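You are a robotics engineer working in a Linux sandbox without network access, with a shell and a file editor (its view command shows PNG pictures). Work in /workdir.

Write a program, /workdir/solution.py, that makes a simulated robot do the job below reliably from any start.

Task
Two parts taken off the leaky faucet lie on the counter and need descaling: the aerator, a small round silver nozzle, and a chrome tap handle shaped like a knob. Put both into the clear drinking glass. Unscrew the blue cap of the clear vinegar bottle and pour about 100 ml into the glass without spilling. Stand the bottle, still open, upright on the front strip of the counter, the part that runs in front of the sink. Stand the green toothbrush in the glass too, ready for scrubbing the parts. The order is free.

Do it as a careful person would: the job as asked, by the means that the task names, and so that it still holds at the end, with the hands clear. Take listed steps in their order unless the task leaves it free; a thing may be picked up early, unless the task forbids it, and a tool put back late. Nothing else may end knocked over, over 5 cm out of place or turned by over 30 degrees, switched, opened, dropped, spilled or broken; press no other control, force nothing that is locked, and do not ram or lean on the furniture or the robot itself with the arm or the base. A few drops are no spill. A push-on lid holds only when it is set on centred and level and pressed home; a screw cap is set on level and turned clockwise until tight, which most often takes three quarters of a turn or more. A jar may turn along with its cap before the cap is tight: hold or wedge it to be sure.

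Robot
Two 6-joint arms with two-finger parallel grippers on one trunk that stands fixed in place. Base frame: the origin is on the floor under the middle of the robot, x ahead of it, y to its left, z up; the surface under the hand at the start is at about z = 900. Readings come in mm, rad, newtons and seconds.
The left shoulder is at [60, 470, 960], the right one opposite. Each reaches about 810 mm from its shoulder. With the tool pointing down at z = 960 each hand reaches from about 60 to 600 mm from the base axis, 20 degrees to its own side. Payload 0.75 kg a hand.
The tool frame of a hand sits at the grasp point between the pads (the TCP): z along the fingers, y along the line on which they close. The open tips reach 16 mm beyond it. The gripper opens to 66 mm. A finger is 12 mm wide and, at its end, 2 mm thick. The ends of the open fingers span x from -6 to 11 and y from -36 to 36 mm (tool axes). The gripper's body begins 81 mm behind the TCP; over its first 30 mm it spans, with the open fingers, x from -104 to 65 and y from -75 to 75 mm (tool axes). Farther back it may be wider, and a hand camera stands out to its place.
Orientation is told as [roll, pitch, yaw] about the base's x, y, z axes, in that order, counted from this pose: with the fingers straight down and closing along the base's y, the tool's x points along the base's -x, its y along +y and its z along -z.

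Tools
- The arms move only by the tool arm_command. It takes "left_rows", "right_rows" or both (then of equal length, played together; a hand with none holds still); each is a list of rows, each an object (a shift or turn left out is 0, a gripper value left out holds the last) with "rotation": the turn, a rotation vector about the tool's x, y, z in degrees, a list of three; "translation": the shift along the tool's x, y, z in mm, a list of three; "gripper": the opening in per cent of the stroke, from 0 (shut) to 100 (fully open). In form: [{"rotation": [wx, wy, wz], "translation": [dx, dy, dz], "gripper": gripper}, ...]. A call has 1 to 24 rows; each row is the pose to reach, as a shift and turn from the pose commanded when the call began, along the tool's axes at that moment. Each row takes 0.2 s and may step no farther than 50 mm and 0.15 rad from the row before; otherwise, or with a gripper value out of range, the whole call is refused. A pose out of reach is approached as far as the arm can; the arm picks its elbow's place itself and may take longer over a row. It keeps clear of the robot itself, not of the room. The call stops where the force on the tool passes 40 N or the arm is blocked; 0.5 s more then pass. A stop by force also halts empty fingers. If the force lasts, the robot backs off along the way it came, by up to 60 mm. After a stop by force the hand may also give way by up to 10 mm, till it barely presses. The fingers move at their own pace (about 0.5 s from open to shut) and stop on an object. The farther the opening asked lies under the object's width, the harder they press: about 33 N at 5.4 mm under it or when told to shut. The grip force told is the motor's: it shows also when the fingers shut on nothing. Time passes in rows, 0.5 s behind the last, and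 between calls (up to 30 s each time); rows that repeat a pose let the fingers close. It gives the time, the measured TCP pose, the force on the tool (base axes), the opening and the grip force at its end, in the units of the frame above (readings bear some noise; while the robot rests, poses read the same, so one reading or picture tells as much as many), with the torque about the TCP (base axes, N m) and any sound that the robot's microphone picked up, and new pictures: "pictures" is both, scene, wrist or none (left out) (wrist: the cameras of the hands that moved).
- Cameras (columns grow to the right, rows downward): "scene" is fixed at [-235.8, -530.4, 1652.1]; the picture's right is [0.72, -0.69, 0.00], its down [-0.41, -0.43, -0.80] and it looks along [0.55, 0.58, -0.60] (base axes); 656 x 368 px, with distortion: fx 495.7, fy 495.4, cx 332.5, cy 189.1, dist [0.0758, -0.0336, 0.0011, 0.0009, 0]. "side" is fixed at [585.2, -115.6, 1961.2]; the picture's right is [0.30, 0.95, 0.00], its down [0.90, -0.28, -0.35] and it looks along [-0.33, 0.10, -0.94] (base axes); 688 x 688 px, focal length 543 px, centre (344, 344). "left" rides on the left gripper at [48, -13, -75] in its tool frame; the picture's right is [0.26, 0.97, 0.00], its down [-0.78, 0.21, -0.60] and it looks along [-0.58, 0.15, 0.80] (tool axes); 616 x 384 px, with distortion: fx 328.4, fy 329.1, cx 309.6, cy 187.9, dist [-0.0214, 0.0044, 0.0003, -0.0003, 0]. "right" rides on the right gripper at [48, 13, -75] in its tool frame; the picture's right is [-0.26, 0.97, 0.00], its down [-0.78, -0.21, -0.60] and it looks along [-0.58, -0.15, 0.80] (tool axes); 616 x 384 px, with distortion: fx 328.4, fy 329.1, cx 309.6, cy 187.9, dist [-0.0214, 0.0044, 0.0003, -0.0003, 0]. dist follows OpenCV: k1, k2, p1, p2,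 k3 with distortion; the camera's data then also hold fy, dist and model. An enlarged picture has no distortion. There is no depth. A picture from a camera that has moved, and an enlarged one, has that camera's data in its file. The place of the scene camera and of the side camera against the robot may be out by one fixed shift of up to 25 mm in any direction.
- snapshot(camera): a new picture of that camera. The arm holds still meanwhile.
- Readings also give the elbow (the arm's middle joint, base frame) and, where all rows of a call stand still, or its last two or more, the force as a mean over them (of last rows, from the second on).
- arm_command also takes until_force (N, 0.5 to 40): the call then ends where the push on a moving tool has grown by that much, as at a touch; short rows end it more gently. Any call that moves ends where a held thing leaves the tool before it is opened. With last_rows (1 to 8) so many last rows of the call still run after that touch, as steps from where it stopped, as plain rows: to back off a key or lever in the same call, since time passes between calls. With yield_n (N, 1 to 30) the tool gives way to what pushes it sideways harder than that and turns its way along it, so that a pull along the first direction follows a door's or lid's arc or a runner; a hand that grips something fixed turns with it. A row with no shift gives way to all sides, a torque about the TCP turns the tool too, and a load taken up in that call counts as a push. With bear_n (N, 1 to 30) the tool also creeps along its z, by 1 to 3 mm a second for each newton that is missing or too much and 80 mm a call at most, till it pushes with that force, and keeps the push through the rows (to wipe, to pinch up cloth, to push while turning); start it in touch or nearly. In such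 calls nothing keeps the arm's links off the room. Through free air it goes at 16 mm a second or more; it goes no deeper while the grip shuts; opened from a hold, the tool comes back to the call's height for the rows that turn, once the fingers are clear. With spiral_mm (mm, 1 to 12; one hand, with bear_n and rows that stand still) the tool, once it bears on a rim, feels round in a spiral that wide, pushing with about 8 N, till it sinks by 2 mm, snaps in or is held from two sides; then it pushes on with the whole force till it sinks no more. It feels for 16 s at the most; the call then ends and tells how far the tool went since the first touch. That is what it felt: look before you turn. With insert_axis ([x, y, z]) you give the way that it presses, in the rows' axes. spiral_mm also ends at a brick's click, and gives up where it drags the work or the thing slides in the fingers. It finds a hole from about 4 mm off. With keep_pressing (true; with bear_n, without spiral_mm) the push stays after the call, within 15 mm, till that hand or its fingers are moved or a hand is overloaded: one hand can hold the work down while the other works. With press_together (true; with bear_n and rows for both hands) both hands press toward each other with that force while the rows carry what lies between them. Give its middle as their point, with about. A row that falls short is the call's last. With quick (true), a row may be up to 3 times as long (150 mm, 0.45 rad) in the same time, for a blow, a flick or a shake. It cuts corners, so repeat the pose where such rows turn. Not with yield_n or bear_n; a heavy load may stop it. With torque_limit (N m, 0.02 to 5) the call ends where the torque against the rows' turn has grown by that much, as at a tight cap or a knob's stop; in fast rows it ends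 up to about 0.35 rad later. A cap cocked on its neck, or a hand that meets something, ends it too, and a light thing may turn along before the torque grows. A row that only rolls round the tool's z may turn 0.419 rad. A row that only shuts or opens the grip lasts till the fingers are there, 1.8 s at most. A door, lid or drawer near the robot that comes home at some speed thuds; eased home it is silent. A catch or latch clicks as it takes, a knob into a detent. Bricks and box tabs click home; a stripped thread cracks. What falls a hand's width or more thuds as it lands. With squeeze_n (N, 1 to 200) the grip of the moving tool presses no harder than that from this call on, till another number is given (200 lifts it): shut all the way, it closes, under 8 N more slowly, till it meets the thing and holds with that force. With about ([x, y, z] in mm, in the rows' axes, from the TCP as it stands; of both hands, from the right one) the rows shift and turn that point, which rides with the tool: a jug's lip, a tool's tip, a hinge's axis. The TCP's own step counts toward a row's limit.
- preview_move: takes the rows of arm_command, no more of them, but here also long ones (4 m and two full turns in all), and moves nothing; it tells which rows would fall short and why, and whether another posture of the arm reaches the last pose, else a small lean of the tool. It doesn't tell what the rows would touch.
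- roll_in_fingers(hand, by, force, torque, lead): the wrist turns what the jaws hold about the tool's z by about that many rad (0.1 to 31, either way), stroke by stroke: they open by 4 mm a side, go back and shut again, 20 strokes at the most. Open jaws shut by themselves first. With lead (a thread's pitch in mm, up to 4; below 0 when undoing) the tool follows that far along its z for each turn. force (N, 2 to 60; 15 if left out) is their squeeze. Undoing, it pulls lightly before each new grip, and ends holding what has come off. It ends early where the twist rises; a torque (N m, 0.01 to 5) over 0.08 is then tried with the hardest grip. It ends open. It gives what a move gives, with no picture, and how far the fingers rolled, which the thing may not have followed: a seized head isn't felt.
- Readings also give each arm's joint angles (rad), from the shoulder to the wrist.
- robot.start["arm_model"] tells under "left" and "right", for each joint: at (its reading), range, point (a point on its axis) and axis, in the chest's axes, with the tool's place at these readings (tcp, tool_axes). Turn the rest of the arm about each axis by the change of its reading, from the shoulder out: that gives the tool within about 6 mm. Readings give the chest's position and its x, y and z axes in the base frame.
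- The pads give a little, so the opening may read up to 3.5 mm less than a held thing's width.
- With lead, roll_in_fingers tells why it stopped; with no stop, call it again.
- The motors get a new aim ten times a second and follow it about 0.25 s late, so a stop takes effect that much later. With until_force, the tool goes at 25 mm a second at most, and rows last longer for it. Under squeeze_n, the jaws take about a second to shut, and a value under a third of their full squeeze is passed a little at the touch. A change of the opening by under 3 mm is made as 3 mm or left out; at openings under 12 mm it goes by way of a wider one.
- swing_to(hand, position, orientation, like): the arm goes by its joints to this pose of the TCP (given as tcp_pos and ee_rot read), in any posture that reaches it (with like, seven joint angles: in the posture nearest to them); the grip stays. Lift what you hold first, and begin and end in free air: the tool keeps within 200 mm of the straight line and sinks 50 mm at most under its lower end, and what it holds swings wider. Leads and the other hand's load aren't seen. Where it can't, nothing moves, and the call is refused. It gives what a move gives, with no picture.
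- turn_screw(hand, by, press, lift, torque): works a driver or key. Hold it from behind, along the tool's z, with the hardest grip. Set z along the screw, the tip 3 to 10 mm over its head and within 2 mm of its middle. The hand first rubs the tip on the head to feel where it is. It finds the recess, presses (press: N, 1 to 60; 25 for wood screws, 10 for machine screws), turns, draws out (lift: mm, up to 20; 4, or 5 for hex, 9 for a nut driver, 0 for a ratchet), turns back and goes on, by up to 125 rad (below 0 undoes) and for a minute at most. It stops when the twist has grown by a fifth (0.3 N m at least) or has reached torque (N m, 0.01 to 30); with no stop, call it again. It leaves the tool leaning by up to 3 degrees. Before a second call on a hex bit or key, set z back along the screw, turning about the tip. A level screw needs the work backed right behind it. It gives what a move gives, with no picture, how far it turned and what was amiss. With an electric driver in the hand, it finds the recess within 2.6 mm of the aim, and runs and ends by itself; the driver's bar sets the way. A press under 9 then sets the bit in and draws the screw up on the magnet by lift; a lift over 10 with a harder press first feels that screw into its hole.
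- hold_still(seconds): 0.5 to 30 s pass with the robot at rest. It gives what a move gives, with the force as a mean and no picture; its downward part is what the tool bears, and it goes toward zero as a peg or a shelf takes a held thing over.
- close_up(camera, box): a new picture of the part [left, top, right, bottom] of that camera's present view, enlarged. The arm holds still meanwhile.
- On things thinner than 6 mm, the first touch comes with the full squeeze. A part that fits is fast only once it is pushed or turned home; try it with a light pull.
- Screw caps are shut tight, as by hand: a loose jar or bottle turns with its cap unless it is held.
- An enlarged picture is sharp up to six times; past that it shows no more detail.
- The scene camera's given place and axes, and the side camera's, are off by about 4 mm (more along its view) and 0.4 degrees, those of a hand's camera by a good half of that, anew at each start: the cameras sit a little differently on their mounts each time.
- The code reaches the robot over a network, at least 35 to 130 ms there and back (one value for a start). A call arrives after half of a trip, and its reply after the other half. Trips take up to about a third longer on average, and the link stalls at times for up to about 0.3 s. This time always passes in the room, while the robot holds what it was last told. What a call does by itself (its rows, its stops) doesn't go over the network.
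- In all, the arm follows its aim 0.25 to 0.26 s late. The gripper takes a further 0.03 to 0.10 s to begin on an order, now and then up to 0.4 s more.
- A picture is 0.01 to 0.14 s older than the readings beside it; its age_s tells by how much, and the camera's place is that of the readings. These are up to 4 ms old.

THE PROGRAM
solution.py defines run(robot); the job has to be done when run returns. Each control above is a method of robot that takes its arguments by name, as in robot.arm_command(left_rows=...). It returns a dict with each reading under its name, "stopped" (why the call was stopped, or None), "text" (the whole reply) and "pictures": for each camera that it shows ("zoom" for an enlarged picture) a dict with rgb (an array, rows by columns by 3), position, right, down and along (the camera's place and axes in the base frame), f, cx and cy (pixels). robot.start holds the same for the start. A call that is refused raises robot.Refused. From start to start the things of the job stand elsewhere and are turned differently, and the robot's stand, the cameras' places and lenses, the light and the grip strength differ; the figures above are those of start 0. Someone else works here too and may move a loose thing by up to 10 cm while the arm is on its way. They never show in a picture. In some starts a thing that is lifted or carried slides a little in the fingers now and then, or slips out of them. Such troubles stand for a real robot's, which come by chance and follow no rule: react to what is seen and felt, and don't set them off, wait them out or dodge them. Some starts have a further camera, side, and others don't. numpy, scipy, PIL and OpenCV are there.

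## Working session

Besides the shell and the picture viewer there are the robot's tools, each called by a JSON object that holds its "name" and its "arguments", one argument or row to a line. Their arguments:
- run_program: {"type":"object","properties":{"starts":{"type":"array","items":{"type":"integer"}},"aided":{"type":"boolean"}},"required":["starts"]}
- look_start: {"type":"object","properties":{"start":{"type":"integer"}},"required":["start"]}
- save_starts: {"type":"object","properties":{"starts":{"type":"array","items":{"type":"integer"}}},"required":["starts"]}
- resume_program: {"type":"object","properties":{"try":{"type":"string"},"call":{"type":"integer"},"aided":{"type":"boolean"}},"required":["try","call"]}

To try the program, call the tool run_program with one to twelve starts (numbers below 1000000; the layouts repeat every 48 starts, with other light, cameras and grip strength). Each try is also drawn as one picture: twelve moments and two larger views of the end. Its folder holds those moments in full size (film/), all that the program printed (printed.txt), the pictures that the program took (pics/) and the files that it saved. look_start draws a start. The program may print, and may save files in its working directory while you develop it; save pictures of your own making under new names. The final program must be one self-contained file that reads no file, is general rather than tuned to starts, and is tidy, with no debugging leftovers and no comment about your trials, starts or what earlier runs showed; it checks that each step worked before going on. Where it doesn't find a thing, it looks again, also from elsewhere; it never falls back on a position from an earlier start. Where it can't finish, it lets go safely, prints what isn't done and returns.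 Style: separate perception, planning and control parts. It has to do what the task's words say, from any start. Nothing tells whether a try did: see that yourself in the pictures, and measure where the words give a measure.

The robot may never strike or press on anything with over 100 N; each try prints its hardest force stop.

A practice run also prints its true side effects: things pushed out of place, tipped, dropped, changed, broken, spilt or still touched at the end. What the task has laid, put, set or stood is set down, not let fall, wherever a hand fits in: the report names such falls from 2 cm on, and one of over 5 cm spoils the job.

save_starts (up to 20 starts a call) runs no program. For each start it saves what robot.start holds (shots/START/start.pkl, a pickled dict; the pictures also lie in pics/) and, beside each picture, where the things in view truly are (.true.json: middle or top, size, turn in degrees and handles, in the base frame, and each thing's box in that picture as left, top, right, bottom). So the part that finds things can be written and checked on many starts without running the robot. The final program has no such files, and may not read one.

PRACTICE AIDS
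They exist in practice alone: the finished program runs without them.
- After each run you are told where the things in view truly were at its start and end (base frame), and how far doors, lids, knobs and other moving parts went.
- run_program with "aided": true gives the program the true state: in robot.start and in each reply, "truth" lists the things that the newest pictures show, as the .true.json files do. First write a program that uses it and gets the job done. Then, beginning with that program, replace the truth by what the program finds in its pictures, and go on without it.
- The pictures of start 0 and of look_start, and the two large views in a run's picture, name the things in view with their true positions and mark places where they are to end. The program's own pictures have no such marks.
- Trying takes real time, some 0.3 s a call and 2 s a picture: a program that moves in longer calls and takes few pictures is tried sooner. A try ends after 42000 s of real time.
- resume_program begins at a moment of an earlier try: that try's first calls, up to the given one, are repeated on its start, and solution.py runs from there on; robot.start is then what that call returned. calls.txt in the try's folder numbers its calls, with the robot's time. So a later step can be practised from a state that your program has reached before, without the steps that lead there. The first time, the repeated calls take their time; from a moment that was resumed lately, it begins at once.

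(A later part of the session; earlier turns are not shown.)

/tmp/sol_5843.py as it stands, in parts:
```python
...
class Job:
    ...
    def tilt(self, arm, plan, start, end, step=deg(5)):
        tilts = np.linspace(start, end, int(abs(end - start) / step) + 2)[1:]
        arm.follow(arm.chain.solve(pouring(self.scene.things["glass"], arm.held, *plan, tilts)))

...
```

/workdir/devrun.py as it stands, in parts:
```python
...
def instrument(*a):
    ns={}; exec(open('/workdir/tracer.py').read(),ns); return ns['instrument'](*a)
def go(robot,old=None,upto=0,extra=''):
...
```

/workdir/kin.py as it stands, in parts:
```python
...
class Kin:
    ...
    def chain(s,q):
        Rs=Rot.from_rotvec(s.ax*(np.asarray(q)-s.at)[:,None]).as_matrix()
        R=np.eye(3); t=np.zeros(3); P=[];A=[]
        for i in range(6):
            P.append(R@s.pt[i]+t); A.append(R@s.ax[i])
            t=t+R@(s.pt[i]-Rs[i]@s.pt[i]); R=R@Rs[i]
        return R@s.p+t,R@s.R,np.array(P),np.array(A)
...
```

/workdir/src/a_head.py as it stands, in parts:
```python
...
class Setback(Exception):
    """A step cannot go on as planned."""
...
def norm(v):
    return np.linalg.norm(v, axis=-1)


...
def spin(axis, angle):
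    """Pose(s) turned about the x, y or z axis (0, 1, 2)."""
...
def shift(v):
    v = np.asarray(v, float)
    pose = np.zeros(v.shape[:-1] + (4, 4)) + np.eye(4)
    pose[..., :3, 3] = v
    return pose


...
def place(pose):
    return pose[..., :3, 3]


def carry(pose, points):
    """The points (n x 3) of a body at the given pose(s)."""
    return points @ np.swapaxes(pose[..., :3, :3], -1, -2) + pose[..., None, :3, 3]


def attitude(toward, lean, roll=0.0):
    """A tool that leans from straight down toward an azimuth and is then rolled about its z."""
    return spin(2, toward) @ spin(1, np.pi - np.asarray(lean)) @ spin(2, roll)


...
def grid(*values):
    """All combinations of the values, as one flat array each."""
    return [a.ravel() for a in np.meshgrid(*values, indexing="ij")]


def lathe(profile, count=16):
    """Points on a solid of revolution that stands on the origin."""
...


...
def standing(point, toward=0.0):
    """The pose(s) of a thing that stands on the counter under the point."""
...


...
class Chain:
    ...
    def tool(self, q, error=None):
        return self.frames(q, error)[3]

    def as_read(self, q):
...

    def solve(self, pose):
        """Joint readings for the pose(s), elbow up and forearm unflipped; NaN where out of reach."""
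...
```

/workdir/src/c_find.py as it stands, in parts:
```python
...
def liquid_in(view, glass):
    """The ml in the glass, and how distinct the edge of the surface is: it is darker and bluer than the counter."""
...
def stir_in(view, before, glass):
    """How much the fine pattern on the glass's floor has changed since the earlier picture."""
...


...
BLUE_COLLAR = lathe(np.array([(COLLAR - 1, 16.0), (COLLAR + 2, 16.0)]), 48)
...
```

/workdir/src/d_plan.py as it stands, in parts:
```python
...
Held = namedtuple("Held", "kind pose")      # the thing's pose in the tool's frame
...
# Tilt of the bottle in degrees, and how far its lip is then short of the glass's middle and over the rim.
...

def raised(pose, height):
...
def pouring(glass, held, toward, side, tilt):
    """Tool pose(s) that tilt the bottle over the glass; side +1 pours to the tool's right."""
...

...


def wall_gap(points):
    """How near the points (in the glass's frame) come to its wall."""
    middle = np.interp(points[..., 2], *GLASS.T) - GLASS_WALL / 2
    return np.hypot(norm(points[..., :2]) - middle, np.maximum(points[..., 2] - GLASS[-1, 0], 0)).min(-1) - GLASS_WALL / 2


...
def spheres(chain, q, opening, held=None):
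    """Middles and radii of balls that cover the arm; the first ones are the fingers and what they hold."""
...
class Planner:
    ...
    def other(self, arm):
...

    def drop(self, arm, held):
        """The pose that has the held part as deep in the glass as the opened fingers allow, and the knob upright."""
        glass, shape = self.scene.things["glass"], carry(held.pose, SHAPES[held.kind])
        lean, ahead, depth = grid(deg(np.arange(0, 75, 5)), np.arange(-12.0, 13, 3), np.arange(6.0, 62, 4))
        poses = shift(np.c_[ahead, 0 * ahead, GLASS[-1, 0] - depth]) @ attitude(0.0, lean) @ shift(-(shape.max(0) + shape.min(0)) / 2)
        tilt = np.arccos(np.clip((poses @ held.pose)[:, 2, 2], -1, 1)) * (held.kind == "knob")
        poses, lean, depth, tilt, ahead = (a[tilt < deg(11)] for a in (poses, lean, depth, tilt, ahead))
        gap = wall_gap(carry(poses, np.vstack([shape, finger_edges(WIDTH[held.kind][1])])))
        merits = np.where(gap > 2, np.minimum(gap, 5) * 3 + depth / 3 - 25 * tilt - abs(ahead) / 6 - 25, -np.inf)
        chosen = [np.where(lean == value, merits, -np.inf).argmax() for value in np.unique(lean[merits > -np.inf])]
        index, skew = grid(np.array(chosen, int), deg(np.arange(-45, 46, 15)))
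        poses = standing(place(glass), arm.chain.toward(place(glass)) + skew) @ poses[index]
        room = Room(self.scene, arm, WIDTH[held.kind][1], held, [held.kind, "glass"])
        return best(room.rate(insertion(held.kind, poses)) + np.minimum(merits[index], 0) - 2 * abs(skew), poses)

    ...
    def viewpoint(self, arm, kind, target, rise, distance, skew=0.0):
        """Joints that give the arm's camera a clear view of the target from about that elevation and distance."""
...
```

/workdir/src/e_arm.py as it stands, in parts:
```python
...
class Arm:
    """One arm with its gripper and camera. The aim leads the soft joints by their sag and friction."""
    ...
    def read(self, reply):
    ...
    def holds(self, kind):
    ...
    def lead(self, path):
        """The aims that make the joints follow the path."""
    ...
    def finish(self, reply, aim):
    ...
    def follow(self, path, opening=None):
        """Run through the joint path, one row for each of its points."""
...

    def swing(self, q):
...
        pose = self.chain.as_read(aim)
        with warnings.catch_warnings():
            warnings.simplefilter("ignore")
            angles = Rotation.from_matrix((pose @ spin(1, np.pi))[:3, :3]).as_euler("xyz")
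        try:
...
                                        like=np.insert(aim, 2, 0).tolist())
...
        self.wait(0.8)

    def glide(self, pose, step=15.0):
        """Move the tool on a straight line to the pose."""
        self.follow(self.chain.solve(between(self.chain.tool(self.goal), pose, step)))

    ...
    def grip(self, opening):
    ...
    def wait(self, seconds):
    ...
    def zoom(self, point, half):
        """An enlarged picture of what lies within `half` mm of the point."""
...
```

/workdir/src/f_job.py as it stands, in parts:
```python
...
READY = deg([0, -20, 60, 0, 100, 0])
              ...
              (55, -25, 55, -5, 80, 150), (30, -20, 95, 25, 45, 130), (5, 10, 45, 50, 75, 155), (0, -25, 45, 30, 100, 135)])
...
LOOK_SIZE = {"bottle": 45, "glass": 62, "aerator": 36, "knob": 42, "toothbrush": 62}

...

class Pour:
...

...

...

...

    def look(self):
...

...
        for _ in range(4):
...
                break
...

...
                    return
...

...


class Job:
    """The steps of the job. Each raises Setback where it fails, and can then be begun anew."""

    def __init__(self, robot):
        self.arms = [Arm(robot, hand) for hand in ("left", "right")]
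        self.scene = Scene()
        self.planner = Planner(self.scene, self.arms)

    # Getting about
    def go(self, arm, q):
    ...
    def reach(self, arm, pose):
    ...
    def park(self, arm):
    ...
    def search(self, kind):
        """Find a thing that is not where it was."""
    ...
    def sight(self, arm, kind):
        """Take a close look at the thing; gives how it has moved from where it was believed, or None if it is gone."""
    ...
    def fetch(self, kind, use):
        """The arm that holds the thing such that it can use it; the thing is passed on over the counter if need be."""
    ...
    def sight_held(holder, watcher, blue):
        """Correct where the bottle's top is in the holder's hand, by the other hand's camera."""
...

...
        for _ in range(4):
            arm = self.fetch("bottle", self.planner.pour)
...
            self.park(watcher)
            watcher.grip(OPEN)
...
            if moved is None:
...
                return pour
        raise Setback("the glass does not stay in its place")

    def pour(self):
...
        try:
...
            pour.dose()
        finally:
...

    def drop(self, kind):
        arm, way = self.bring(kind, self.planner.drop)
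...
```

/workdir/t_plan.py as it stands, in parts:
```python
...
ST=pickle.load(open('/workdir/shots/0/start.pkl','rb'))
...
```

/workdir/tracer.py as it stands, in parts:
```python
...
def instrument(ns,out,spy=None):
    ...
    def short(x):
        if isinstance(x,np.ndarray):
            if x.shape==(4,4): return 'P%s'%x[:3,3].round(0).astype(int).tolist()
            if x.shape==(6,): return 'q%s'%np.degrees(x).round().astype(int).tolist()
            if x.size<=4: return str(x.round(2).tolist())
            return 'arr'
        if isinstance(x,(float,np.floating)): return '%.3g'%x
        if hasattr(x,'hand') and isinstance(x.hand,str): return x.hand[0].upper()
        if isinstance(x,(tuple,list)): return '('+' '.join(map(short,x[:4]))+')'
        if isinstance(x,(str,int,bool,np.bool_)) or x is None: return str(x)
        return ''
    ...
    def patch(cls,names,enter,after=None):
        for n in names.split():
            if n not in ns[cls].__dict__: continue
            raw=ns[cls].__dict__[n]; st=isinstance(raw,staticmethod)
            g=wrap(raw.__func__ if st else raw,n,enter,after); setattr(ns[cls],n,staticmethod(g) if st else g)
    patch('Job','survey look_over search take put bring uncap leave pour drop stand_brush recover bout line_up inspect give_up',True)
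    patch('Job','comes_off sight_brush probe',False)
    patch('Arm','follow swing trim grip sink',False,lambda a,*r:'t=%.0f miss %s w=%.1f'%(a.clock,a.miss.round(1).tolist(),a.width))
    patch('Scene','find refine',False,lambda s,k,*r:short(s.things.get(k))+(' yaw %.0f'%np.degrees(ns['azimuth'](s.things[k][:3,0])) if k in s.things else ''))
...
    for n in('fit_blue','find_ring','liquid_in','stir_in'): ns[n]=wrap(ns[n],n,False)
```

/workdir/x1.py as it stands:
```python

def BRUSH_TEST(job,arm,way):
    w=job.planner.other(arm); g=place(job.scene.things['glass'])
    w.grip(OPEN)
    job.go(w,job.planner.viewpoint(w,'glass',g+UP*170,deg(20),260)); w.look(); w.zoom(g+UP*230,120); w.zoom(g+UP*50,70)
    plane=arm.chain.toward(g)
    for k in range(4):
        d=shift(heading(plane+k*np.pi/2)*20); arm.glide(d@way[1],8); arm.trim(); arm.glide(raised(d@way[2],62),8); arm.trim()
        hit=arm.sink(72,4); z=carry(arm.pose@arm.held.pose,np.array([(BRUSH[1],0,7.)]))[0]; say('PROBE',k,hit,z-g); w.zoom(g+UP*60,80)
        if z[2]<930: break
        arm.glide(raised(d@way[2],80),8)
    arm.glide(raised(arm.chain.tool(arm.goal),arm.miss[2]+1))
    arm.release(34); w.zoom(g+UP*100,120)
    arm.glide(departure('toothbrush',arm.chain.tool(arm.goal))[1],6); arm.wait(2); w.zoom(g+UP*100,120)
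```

```bash
cd /workdir && export OMP_NUM_THREADS=1 OPENBLAS_NUM_THREADS=1; grep -n "def liquid_in\|def stir_in" src/c_find.py; python - <<'E'
s=open('src/e_arm.py').read()
a=s.index('    def swing(self'); b=s.index('    def glide(self')
s=s[:a]+'''    def swing(self, q):
        """Go to q by the joints, which also works where the wrist passes through straight; in halves if refused."""
        aim = self.lead([q])[0]
        pose = self.chain.as_read(aim)
        with warnings.catch_warnings():
            warnings.simplefilter("ignore")
            angles = Rotation.from_matrix((pose @ spin(1, np.pi))[:3, :3]).as_euler("xyz")
        try:
            reply = self.robot.swing_to(hand=self.hand, position=place(pose).tolist(), orientation=angles.tolist(),
                                        like=np.insert(aim, 2, 0).tolist())
        except self.robot.Refused:
            if abs(q - self.goal).max() < 0.2:
                return self.follow(np.linspace(self.goal, q, 5)[1:])
            self.swing((self.goal + q) / 2)
            return self.swing(q)
        self.goal = q
        self.finish(reply, aim)
        self.wait(0.8)

'''+s[b:]
open('src/e_arm.py','w').write(s)

s=open('src/d_plan.py').read()
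import re
s=re.sub(r"POUR = .*","POUR = np.array([(0, 76, 150), (30, 38, 126), (45, 12, 92), (60, 6, 52), (70, 6, 31), (80, 6, 22), (90, 6, 17)], float)",s,1)
s=s.replace('''def wall_gap(points):''','''def bottle_keeps(tilt):
    """The most ml that stay in the bottle at this tilt."""
    height, across = grid(np.arange(3.5, MOUTH), np.arange(-31.75, 32, 0.5))
    radius = np.where(height > 187, NECK_RADIUS, np.interp(height, *BOTTLE.T) - 1.5)
    under_lip = (height - MOUTH) * np.cos(tilt) + (across + NECK_RADIUS) * np.sin(tilt) < 0
    return np.sqrt(np.maximum(radius ** 2 - across ** 2, 0))[under_lip].sum() / 1000


def wall_gap(points):''')
open('src/d_plan.py','w').write(s)

s=open('src/f_job.py').read()
a=s.index('    def tilt(self'); b=s.index('    def drop(self')
s=s[:a]+'''    def line_up(self):
        """Bring the open bottle, half tilted, over the glass, with the other hand's camera watching both."""
        for _ in range(4):
            arm = self.fetch("bottle", self.planner.pour)
            watcher, glass = self.planner.other(arm), self.scene.things["glass"]
            pour = Pour(self.scene, arm, watcher, *self.planner.pour(arm, arm.held).pose)
            self.park(watcher)
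            watcher.grip(OPEN)
            self.reach(arm, raised(pour.pose(0.0), 10))
            self.go(watcher, self.planner.viewpoint(watcher, "glass", place(glass) + UP * 105, deg(30), 230))
            moved = self.sight(watcher, "glass")
            if moved is None:
                self.search("glass")
            elif norm(place(moved @ glass - glass)) < 12:
                return pour
        raise Setback("the glass does not stay in its place")

    def pour(self):
        pour = self.line_up()
        try:
            pour.tip(deg(56), deg(4))
            self.sight_held(pour.arm, pour.watcher, BLUE_COLLAR)
            pour.dose()
        finally:
            pour.right()

'''+s[b:]
s=s.replace('''class Job:''','''class Pour:
    """One hand tilts the bottle over the glass while the other one's camera watches the level rise."""

    def __init__(self, scene, arm, watcher, toward, side):
        self.scene, self.arm, self.watcher, self.toward, self.side = scene, arm, watcher, toward, side
        self.tilt = 0.0

    def pose(self, tilt):
        return pouring(self.scene.things["glass"], self.arm.held, self.toward, self.side, tilt)

    def tip(self, tilt, step):
        tilts = np.linspace(self.tilt, tilt, int(np.ceil(abs(tilt - self.tilt) / step - 0.01)) + 1)[1:]
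        self.tilt = tilt
        self.arm.follow(self.arm.chain.solve(self.pose(tilts)))

    def look(self):
        """A picture of the glass, and the ml that it shows."""
        glass = self.scene.things["glass"]
        view = self.watcher.zoom(place(glass) + UP * 62, 72)
        poured, distinct = liquid_in(view, glass)
        return view, poured * (distinct > 0.018)

    def dose(self):
        """Pour the dose, in one go if all goes well, and top it up if the calm level is short."""
        self.tip(deg(62), deg(3))
        poured = self.look()[1]
        for _ in range(4):
            if poured > DOSE - 10:
                break
            self.bout(DOSE - poured)
            reached = self.tilt
            self.tip(reached - deg(4), deg(2))
            self.tip(reached - deg(9), deg(1.25))
            self.arm.wait(3)
            poured = self.look()[1]
            if poured < 25:
                raise Setback("no vinegar is to be seen in the glass")
            self.tip(reached - deg(4), deg(1.5)) if poured <= DOSE - 10 else None
        print(f"The glass holds about {poured:.0f} ml.")

    def bout(self, lacking):
        """Tilt on, at a steady flow once it runs, till the level is about to reach the dose."""
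        glass, stirs, onset = self.scene.things["glass"], [], None
        before = self.look()[0]
        while self.tilt < deg(98):
            yields = (bottle_keeps(self.tilt) - bottle_keeps(self.tilt + deg(2))) / deg(2)
            self.tip(self.tilt + min(FLOW / yields * (1.6 if onset is None else 1), deg(1.6)), deg(2))
            view, poured = self.look()
            if onset is None:
                stirs.append(stir_in(view, before, glass))
                if stirs[-1] > max(0.08, 3 * min(stirs)) or poured > DOSE - lacking + 12:
                    onset = self.tilt
            if onset is not None:
                if poured > DOSE - min(13, lacking / 2) or bottle_keeps(onset) - bottle_keeps(self.tilt) > 1.5 * lacking + 10:
                    return
            before = view

    def right(self):
        """Tilt back gently, and let the lip drip off over the glass on the way."""
        if self.arm.holds("bottle"):
            if self.tilt > deg(56):
                self.tip(deg(56), deg(1.5))
                self.arm.wait(1.5)
            self.tip(0.0, deg(3))


class Job:''')
s=s.replace('''LOOK_SIZE =''','''FLOW = 13.0     # ml for each step of the pour
LOOK_SIZE =''')
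s=s.replace('''            self.tip(reached - deg(4), deg(1.5)) if poured <= DOSE - 10 else None
''','''            if poured <= DOSE - 10:
                self.tip(reached - deg(4), deg(1.5))
''')
open('src/f_job.py','w').write(s)
s=open('x1.py').read(); open('x1.py','w').write('\n'+s[s.index('def BRUSH_TEST'):])
s=open('tracer.py').read()
s=s.replace("    if 'Gauge' in ns: patch('Gauge','read wet',False)\n","    patch('Pour','dose bout right',True)\n    patch('Pour','look',False,lambda p:'tilt %.1f true %.1f t=%.1f'%(np.degrees(p.tilt),np.degrees(np.arccos((p.arm.pose@p.arm.held.pose)[2,2])),p.arm.clock))\n").replace("('fit_blue','find_ring')","('fit_blue','find_ring','liquid_in','stir_in')").replace("return '%.2f'%x","return '%.3g'%x")
open('tracer.py','w').write(s)
E
cat > solution.py <<'E'
import sys; sys.path.insert(0,'/workdir')
import devrun
def run(robot): devrun.go(robot,extra='x1.py')
E
cat > lg <<'E'
#!/bin/bash
# lg RUN [from-pattern] : compact log
f=/workdir/runs/$1/log.txt
sed -n "/${2:-survey}/,/${3:-NOEND}/p" $f | grep -v "#[0-9]* \(swing\|trim\|follow\|grip\|find_ring\|sink\)" | cut -c1-130
E
chmod +x lg; python - <<'E'
from t_plan import *
a=Arm(types.SimpleNamespace(start=ST),'left')
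held=Held('bottle',inv(shift(UP*120)@attitude(0.,np.pi/2)@shift((0,0,14))))
G=standing(np.zeros(3))
for t in range(0,101,5):
    T=pouring(G,held,0.,1,deg(t)); pts=carry(inv(G)@T@held.pose,lathe(BOTTLE,64)); m,r=spheres(a.chain,READY,54); m=carry(inv(G)@T@inv(a.chain.tool(READY)),m[:-10])
    print(t,'%.0f'%wall_gap(pts),'low %.0f'%pts[:,2].min(),'hand %.0f'%(min(wall_gap(p[None])-x for p,x in zip(m,r))),'%.0f'%bottle_keeps(deg(t)),end=' | ')
E
```

```text
232:def liquid_in(view, glass):
248:def stir_in(view, before, glass):
0 20 low 42 hand 35 502 | 5 27 low 37 hand 31 501 | 10 32 low 34 hand 28 501 | 15 36 low 32 hand 26 500 | 20 40 low 32 hand 25 500 | 25 43 low 34 hand 26 499 | 30 45 low 37 hand 26 498 | 35 40 low 35 hand 22 498 | 40 34 low 33 hand 20 497 | 45 28 low 34 hand 18 496 | 50 25 low 33 hand 23 495 | 55 23 low 34 hand 28 493 | 60 19 low 36 hand 33 490 | 65 17 low 41 hand 39 480 | 70 13 low 48 hand 44 460 | 75 13 low 61 hand 43 423 | 80 13 low 74 hand 41 346 | 85 14 low 91 hand 41 232 | 90 14 low 107 hand 40 116 | 95 16 low 114 hand 40 27 | 100 18 low 121 hand 41 2 | <stdin>:27: DeprecationWarning: 'count' is passed as positional argument
```

```bash
cd /workdir && wc -l src/*.py && cat solution.py && cat x1.py && cat src/f_job.py
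```

```text
  234 src/a_head.py
  132 src/b_view.py
  426 src/c_find.py
  351 src/d_plan.py
  174 src/e_arm.py
  343 src/f_job.py
 1660 total
import sys; sys.path.insert(0,'/workdir')
import devrun
def run(robot): devrun.go(robot,extra='x1.py')

def BRUSH_TEST(job,arm,way):
    w=job.planner.other(arm); g=place(job.scene.things['glass'])
    w.grip(OPEN)
    job.go(w,job.planner.viewpoint(w,'glass',g+UP*170,deg(20),260)); w.look(); w.zoom(g+UP*230,120); w.zoom(g+UP*50,70)
    plane=arm.chain.toward(g)
    for k in range(4):
        d=shift(heading(plane+k*np.pi/2)*20); arm.glide(d@way[1],8); arm.trim(); arm.glide(raised(d@way[2],62),8); arm.trim()
        hit=arm.sink(72,4); z=carry(arm.pose@arm.held.pose,np.array([(BRUSH[1],0,7.)]))[0]; say('PROBE',k,hit,z-g); w.zoom(g+UP*60,80)
        if z[2]<930: break
        arm.glide(raised(d@way[2],80),8)
    arm.glide(raised(arm.chain.tool(arm.goal),arm.miss[2]+1))
    arm.release(34); w.zoom(g+UP*100,120)
    arm.glide(departure('toothbrush',arm.chain.tool(arm.goal))[1],6); arm.wait(2); w.zoom(g+UP*100,120)


# ======================================================================================
# The job
# ======================================================================================

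READY = deg([0, -20, 60, 0, 100, 0])
SURVEY = deg([(45, -20, 70, -40, 90, -120), (85, 10, 60, -60, 80, -150), (55, -10, 50, -10, 50, -160), (55, -5, 40, 30, 75, 120),
              (55, -25, 55, -5, 80, 150), (30, -20, 95, 25, 45, 130), (5, 10, 45, 50, 75, 155), (0, -25, 45, 30, 100, 135)])
FLOW = 13.0     # ml for each step of the pour
LOOK_SIZE = {"bottle": 45, "glass": 62, "aerator": 36, "knob": 42, "toothbrush": 62}


def need(option, what):
    if option.pose is None:
        raise Setback(f"there is no room to {what}")
    return option.pose


class Pour:
    """One hand tilts the bottle over the glass while the other one's camera watches the level rise."""

    def __init__(self, scene, arm, watcher, toward, side):
        self.scene, self.arm, self.watcher, self.toward, self.side = scene, arm, watcher, toward, side
        self.tilt = 0.0

    def pose(self, tilt):
        return pouring(self.scene.things["glass"], self.arm.held, self.toward, self.side, tilt)

    def tip(self, tilt, step):
        tilts = np.linspace(self.tilt, tilt, int(np.ceil(abs(tilt - self.tilt) / step - 0.01)) + 1)[1:]
        self.tilt = tilt
        self.arm.follow(self.arm.chain.solve(self.pose(tilts)))

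    def look(self):
        """A picture of the glass, and the ml that it shows."""
        glass = self.scene.things["glass"]
        view = self.watcher.zoom(place(glass) + UP * 62, 72)
        poured, distinct = liquid_in(view, glass)
        return view, poured * (distinct > 0.018)

    def dose(self):
        """Pour the dose, in one go if all goes well, and top it up if the calm level is short."""
        self.tip(deg(62), deg(3))
        poured = self.look()[1]
        for _ in range(4):
            if poured > DOSE - 10:
                break
            self.bout(DOSE - poured)
            reached = self.tilt
            self.tip(reached - deg(4), deg(2))
            self.tip(reached - deg(9), deg(1.25))
            self.arm.wait(3)
            poured = self.look()[1]
            if poured < 25:
                raise Setback("no vinegar is to be seen in the glass")
            if poured <= DOSE - 10:
                self.tip(reached - deg(4), deg(1.5))
        print(f"The glass holds about {poured:.0f} ml.")

    def bout(self, lacking):
        """Tilt on, at a steady flow once it runs, till the level is about to reach the dose."""
        glass, stirs, onset = self.scene.things["glass"], [], None
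        before = self.look()[0]
        while self.tilt < deg(98):
            yields = (bottle_keeps(self.tilt) - bottle_keeps(self.tilt + deg(2))) / deg(2)
            self.tip(self.tilt + min(FLOW / yields * (1.6 if onset is None else 1), deg(1.6)), deg(2))
            view, poured = self.look()
            if onset is None:
                stirs.append(stir_in(view, before, glass))
                if stirs[-1] > max(0.08, 3 * min(stirs)) or poured > DOSE - lacking + 12:
                    onset = self.tilt
            if onset is not None:
                if poured > DOSE - min(13, lacking / 2) or bottle_keeps(onset) - bottle_keeps(self.tilt) > 1.5 * lacking + 10:
                    return
            before = view

    def right(self):
        """Tilt back gently, and let the lip drip off over the glass on the way."""
        if self.arm.holds("bottle"):
            if self.tilt > deg(56):
                self.tip(deg(56), deg(1.5))
                self.arm.wait(1.5)
            self.tip(0.0, deg(3))


class Job:
    """The steps of the job. Each raises Setback where it fails, and can then be begun anew."""

    def __init__(self, robot):
        self.arms = [Arm(robot, hand) for hand in ("left", "right")]
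        self.scene = Scene()
        self.planner = Planner(self.scene, self.arms)

    # Getting about

    def go(self, arm, q):
        if abs(arm.goal - q).max() > 1e-3:
            for via in self.planner.route(arm, q):
                if arm.holds("bottle"):
                    count = int(max(abs(via - arm.goal).max() / 0.07, norm(place(arm.chain.tool(via) - arm.pose)) / 20)) + 2
                    arm.follow(np.linspace(arm.goal, via, count)[1:])
                else:
                    arm.swing(via)

    def reach(self, arm, pose):
        self.go(arm, arm.chain.solve(pose))

    def park(self, arm):
        if not arm.held:
            self.go(arm, PARK)

    # Finding things

    def survey(self):
        """Look the counter over from high above, calibrate the arms and find everything."""
        views = []
        for arm in self.arms:
            arm.swing(READY)
        for arm in self.arms:
            for q in (*SURVEY, PARK):
                arm.swing(q)
                views.append(arm.look())
        self.scene.learn([arm.camera for arm in self.arms], views)

    def look_over(self):
        """Pictures of the whole counter from the hands that are free."""
        views = []
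        for arm in self.arms:
            if not arm.held:
                self.park(self.planner.other(arm))
                for q in (*SURVEY, PARK):
                    with suppress(NoPath):
                        if self.planner.room(arm).clearance(q) > 2 * MARGIN:
                            self.go(arm, q)
                            views.append(arm.look())
        return views

    def search(self, kind):
        """Find a thing that is not where it was."""
        views = []
        for _ in range(2):
            views += self.look_over()
            if self.scene.find(kind, views):
                return
        raise Setback(f"the {kind} is nowhere to be seen")

    def sight(self, arm, kind):
        """Take a close look at the thing; gives how it has moved from where it was believed, or None if it is gone."""
        before = self.scene.things[kind]
        arm.trim()
        if self.scene.refine(kind, arm.zoom(self.scene.landmark(kind), LOOK_SIZE[kind])):
            return self.scene.things[kind] @ inv(before)
        return None

    # Picking and placing

    def home_in(self, arm, kind, way, looks):
        """Go along the way but for its last pose, correcting it by looks at the thing; gives the way, or None if it moved."""
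        self.reach(arm, way[0])
        for index in range(len(way) - 1):
            if index:
                arm.glide(way[index], 12)
            if index < looks:
                moved = self.sight(arm, kind)
                if moved is None or norm(place(moved @ way[-1] - way[-1])) > 12:
                    arm.glide(way[0])
                    if moved is None:
                        self.search(kind)
                    return None
                way = moved @ way
        return way

    def take(self, kind, use):
        """Pick the thing up, unless it turns out to have moved."""
        if kind not in self.scene.things:
            self.search(kind)
        arm, grasp, held = self.planner.grasp(kind, use)
        self.park(self.planner.other(arm))
        arm.grip(GAPE[kind])
        way = self.home_in(arm, kind, approach(kind, grasp), looks=2)
        if way is None:
            return
        arm.trim()
        if kind in ("aerator", "toothbrush"):
            arm.land(way[-1])
            arm.glide(raised(arm.chain.tool(arm.goal), 1.5))
        else:
            arm.glide(way[-1], 6)
        arm.grip(0)
        arm.held = held
        arm.check_hold()
        del self.scene.things[kind]
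        arm.glide(raised(way[-1], LIFT[kind]), 8)
        arm.check_hold()

    def put(self, arm, pose):
        kind = arm.held.kind
        self.reach(arm, raised(pose, LIFT[kind]))
        arm.check_hold()
        arm.land(pose)
        pose = shift(place(arm.pose) - place(pose)) @ pose
        thing = pose @ arm.held.pose
        self.scene.things[kind] = standing(place(thing), azimuth(thing[:3, 0]))
        arm.release(GAPE[kind])
        for stage in departure(kind, pose)[1:]:
            arm.glide(stage, 8)

    def fetch(self, kind, use):
        """The arm that holds the thing such that it can use it; the thing is passed on over the counter if need be."""
        for _ in range(7):
            arm = next((arm for arm in self.arms if arm.holds(kind)), None)
            if arm is None:
                self.take(kind, use)
            elif use(arm, arm.held).pose is None:
                self.put(arm, need(self.planner.relay(arm, arm.held, use), f"pass the {kind} on"))
            else:
                return arm
        raise Setback(f"the {kind} could not be taken")

    def bring(self, kind, use):
        """Bring the thing over the glass; gives the arm and its way into the glass."""
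        for _ in range(4):
            arm = self.fetch(kind, use)
            self.park(self.planner.other(arm))
            way = self.home_in(arm, "glass", insertion(kind, use(arm, arm.held).pose), looks=2)
            if way is not None:
                arm.check_hold()
                return arm, way
        raise Setback("the glass does not stay in its place")

    # The steps

    def uncap(self):
        holder = self.fetch("bottle", self.planner.pour)
        turner = self.planner.other(holder)
        self.park(turner)
        self.reach(holder, need(self.planner.station(holder, holder.held), "open the bottle"))
        holder.trim()
        turner.grip(GAPE["cap"])
        self.reach(turner, self.planner.cap_grasp(turner, holder.pose @ holder.held.pose) @ shift(-UP * 55))
        for back in (25, 0):
            turner.trim()
            self.sight_held(holder, turner, BLUE_TOP)
            grasp = self.planner.cap_grasp(turner, holder.pose @ holder.held.pose)
            turner.glide(grasp @ shift(-UP * 25), 10)
        for stroke in range(4):
            turner.screw(grasp @ shift(-UP * (25 if stroke == 0 else 0)), 2.4)
            turner.glide(grasp @ spin(2, 2.4), 6)
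            turner.trim()
            turner.grip(0)
            turner.held = Held("cap", shift(UP * 18) @ spin(1, np.pi))
            turner.check_hold()
            turner.screw(grasp @ shift(-UP * 2.5), -2.6)
            if self.comes_off(holder, turner):
                self.scene.capped = False
                turner.glide(turner.chain.tool(turner.goal) @ shift(-UP * 35), 8)
                turner.check_hold()
                return
            turner.glide(grasp @ shift(-UP * 2.5) @ spin(2, -2.6), 5)
            turner.release(GAPE["cap"])
        raise Setback("the cap does not come off")

    @staticmethod
    def comes_off(holder, turner):
        """Pull lightly at the cap, and tell whether it leaves the bottle."""
        holder.wait(0.5)
        before = norm(place(turner.pose - holder.pose))
        turner.glide(turner.chain.tool(turner.goal) @ shift(-UP * 14), 4)
        holder.wait(0.5)
        return norm(place(turner.pose - holder.pose)) - before > 8

    @staticmethod
    def sight_held(holder, watcher, blue):
        """Correct where the bottle's top is in the holder's hand, by the other hand's camera."""
        bottle = holder.pose @ holder.held.pose
        points = carry(bottle, blue)
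        moved, share = fit_blue(watcher.zoom(points.mean(0), 45), points)
        if share < 0.35:
            raise Setback("the bottle's top is not to be seen")
        holder.held = Held("bottle", inv(holder.pose) @ shift(moved) @ bottle)

    def leave(self, kind):
        """Set the thing down for good, if a hand holds it."""
        for arm in self.arms:
            if arm.holds(kind):
                self.park(self.planner.other(arm))
                self.put(arm, need(self.planner.rest(arm, arm.held), f"set the {kind} down"))

    def line_up(self):
        """Bring the open bottle, half tilted, over the glass, with the other hand's camera watching both."""
        for _ in range(4):
            arm = self.fetch("bottle", self.planner.pour)
            watcher, glass = self.planner.other(arm), self.scene.things["glass"]
            pour = Pour(self.scene, arm, watcher, *self.planner.pour(arm, arm.held).pose)
            self.park(watcher)
            watcher.grip(OPEN)
            self.reach(arm, raised(pour.pose(0.0), 10))
            self.go(watcher, self.planner.viewpoint(watcher, "glass", place(glass) + UP * 105, deg(30), 230))
            moved = self.sight(watcher, "glass")
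            if moved is None:
                self.search("glass")
            elif norm(place(moved @ glass - glass)) < 12:
                return pour
        raise Setback("the glass does not stay in its place")

    def pour(self):
        pour = self.line_up()
        try:
            pour.tip(deg(56), deg(4))
            self.sight_held(pour.arm, pour.watcher, BLUE_COLLAR)
            pour.dose()
        finally:
            pour.right()

    def drop(self, kind):
        arm, way = self.bring(kind, self.planner.drop)
        arm.glide(way[-1], 6)
        arm.release(arm.width + 9)
        arm.glide(way[1], 8)
        arm.glide(way[0])
        arm.zoom(self.scene.landmark("glass") - UP * 60, 70)

    def stand_brush(self):
        arm, way = self.bring("toothbrush", self.planner.stand)
        BRUSH_TEST(self, arm, way)

    def recover(self):
        pass


def run(robot):
    job = Job(robot)
    job.survey()
    job.uncap()
    job.leave("cap")
    job.pour()
    job.leave("bottle")
    job.drop("aerator")
    job.drop("knob")
    job.stand_brush()
    for arm in job.arms:
        job.park(arm)
```

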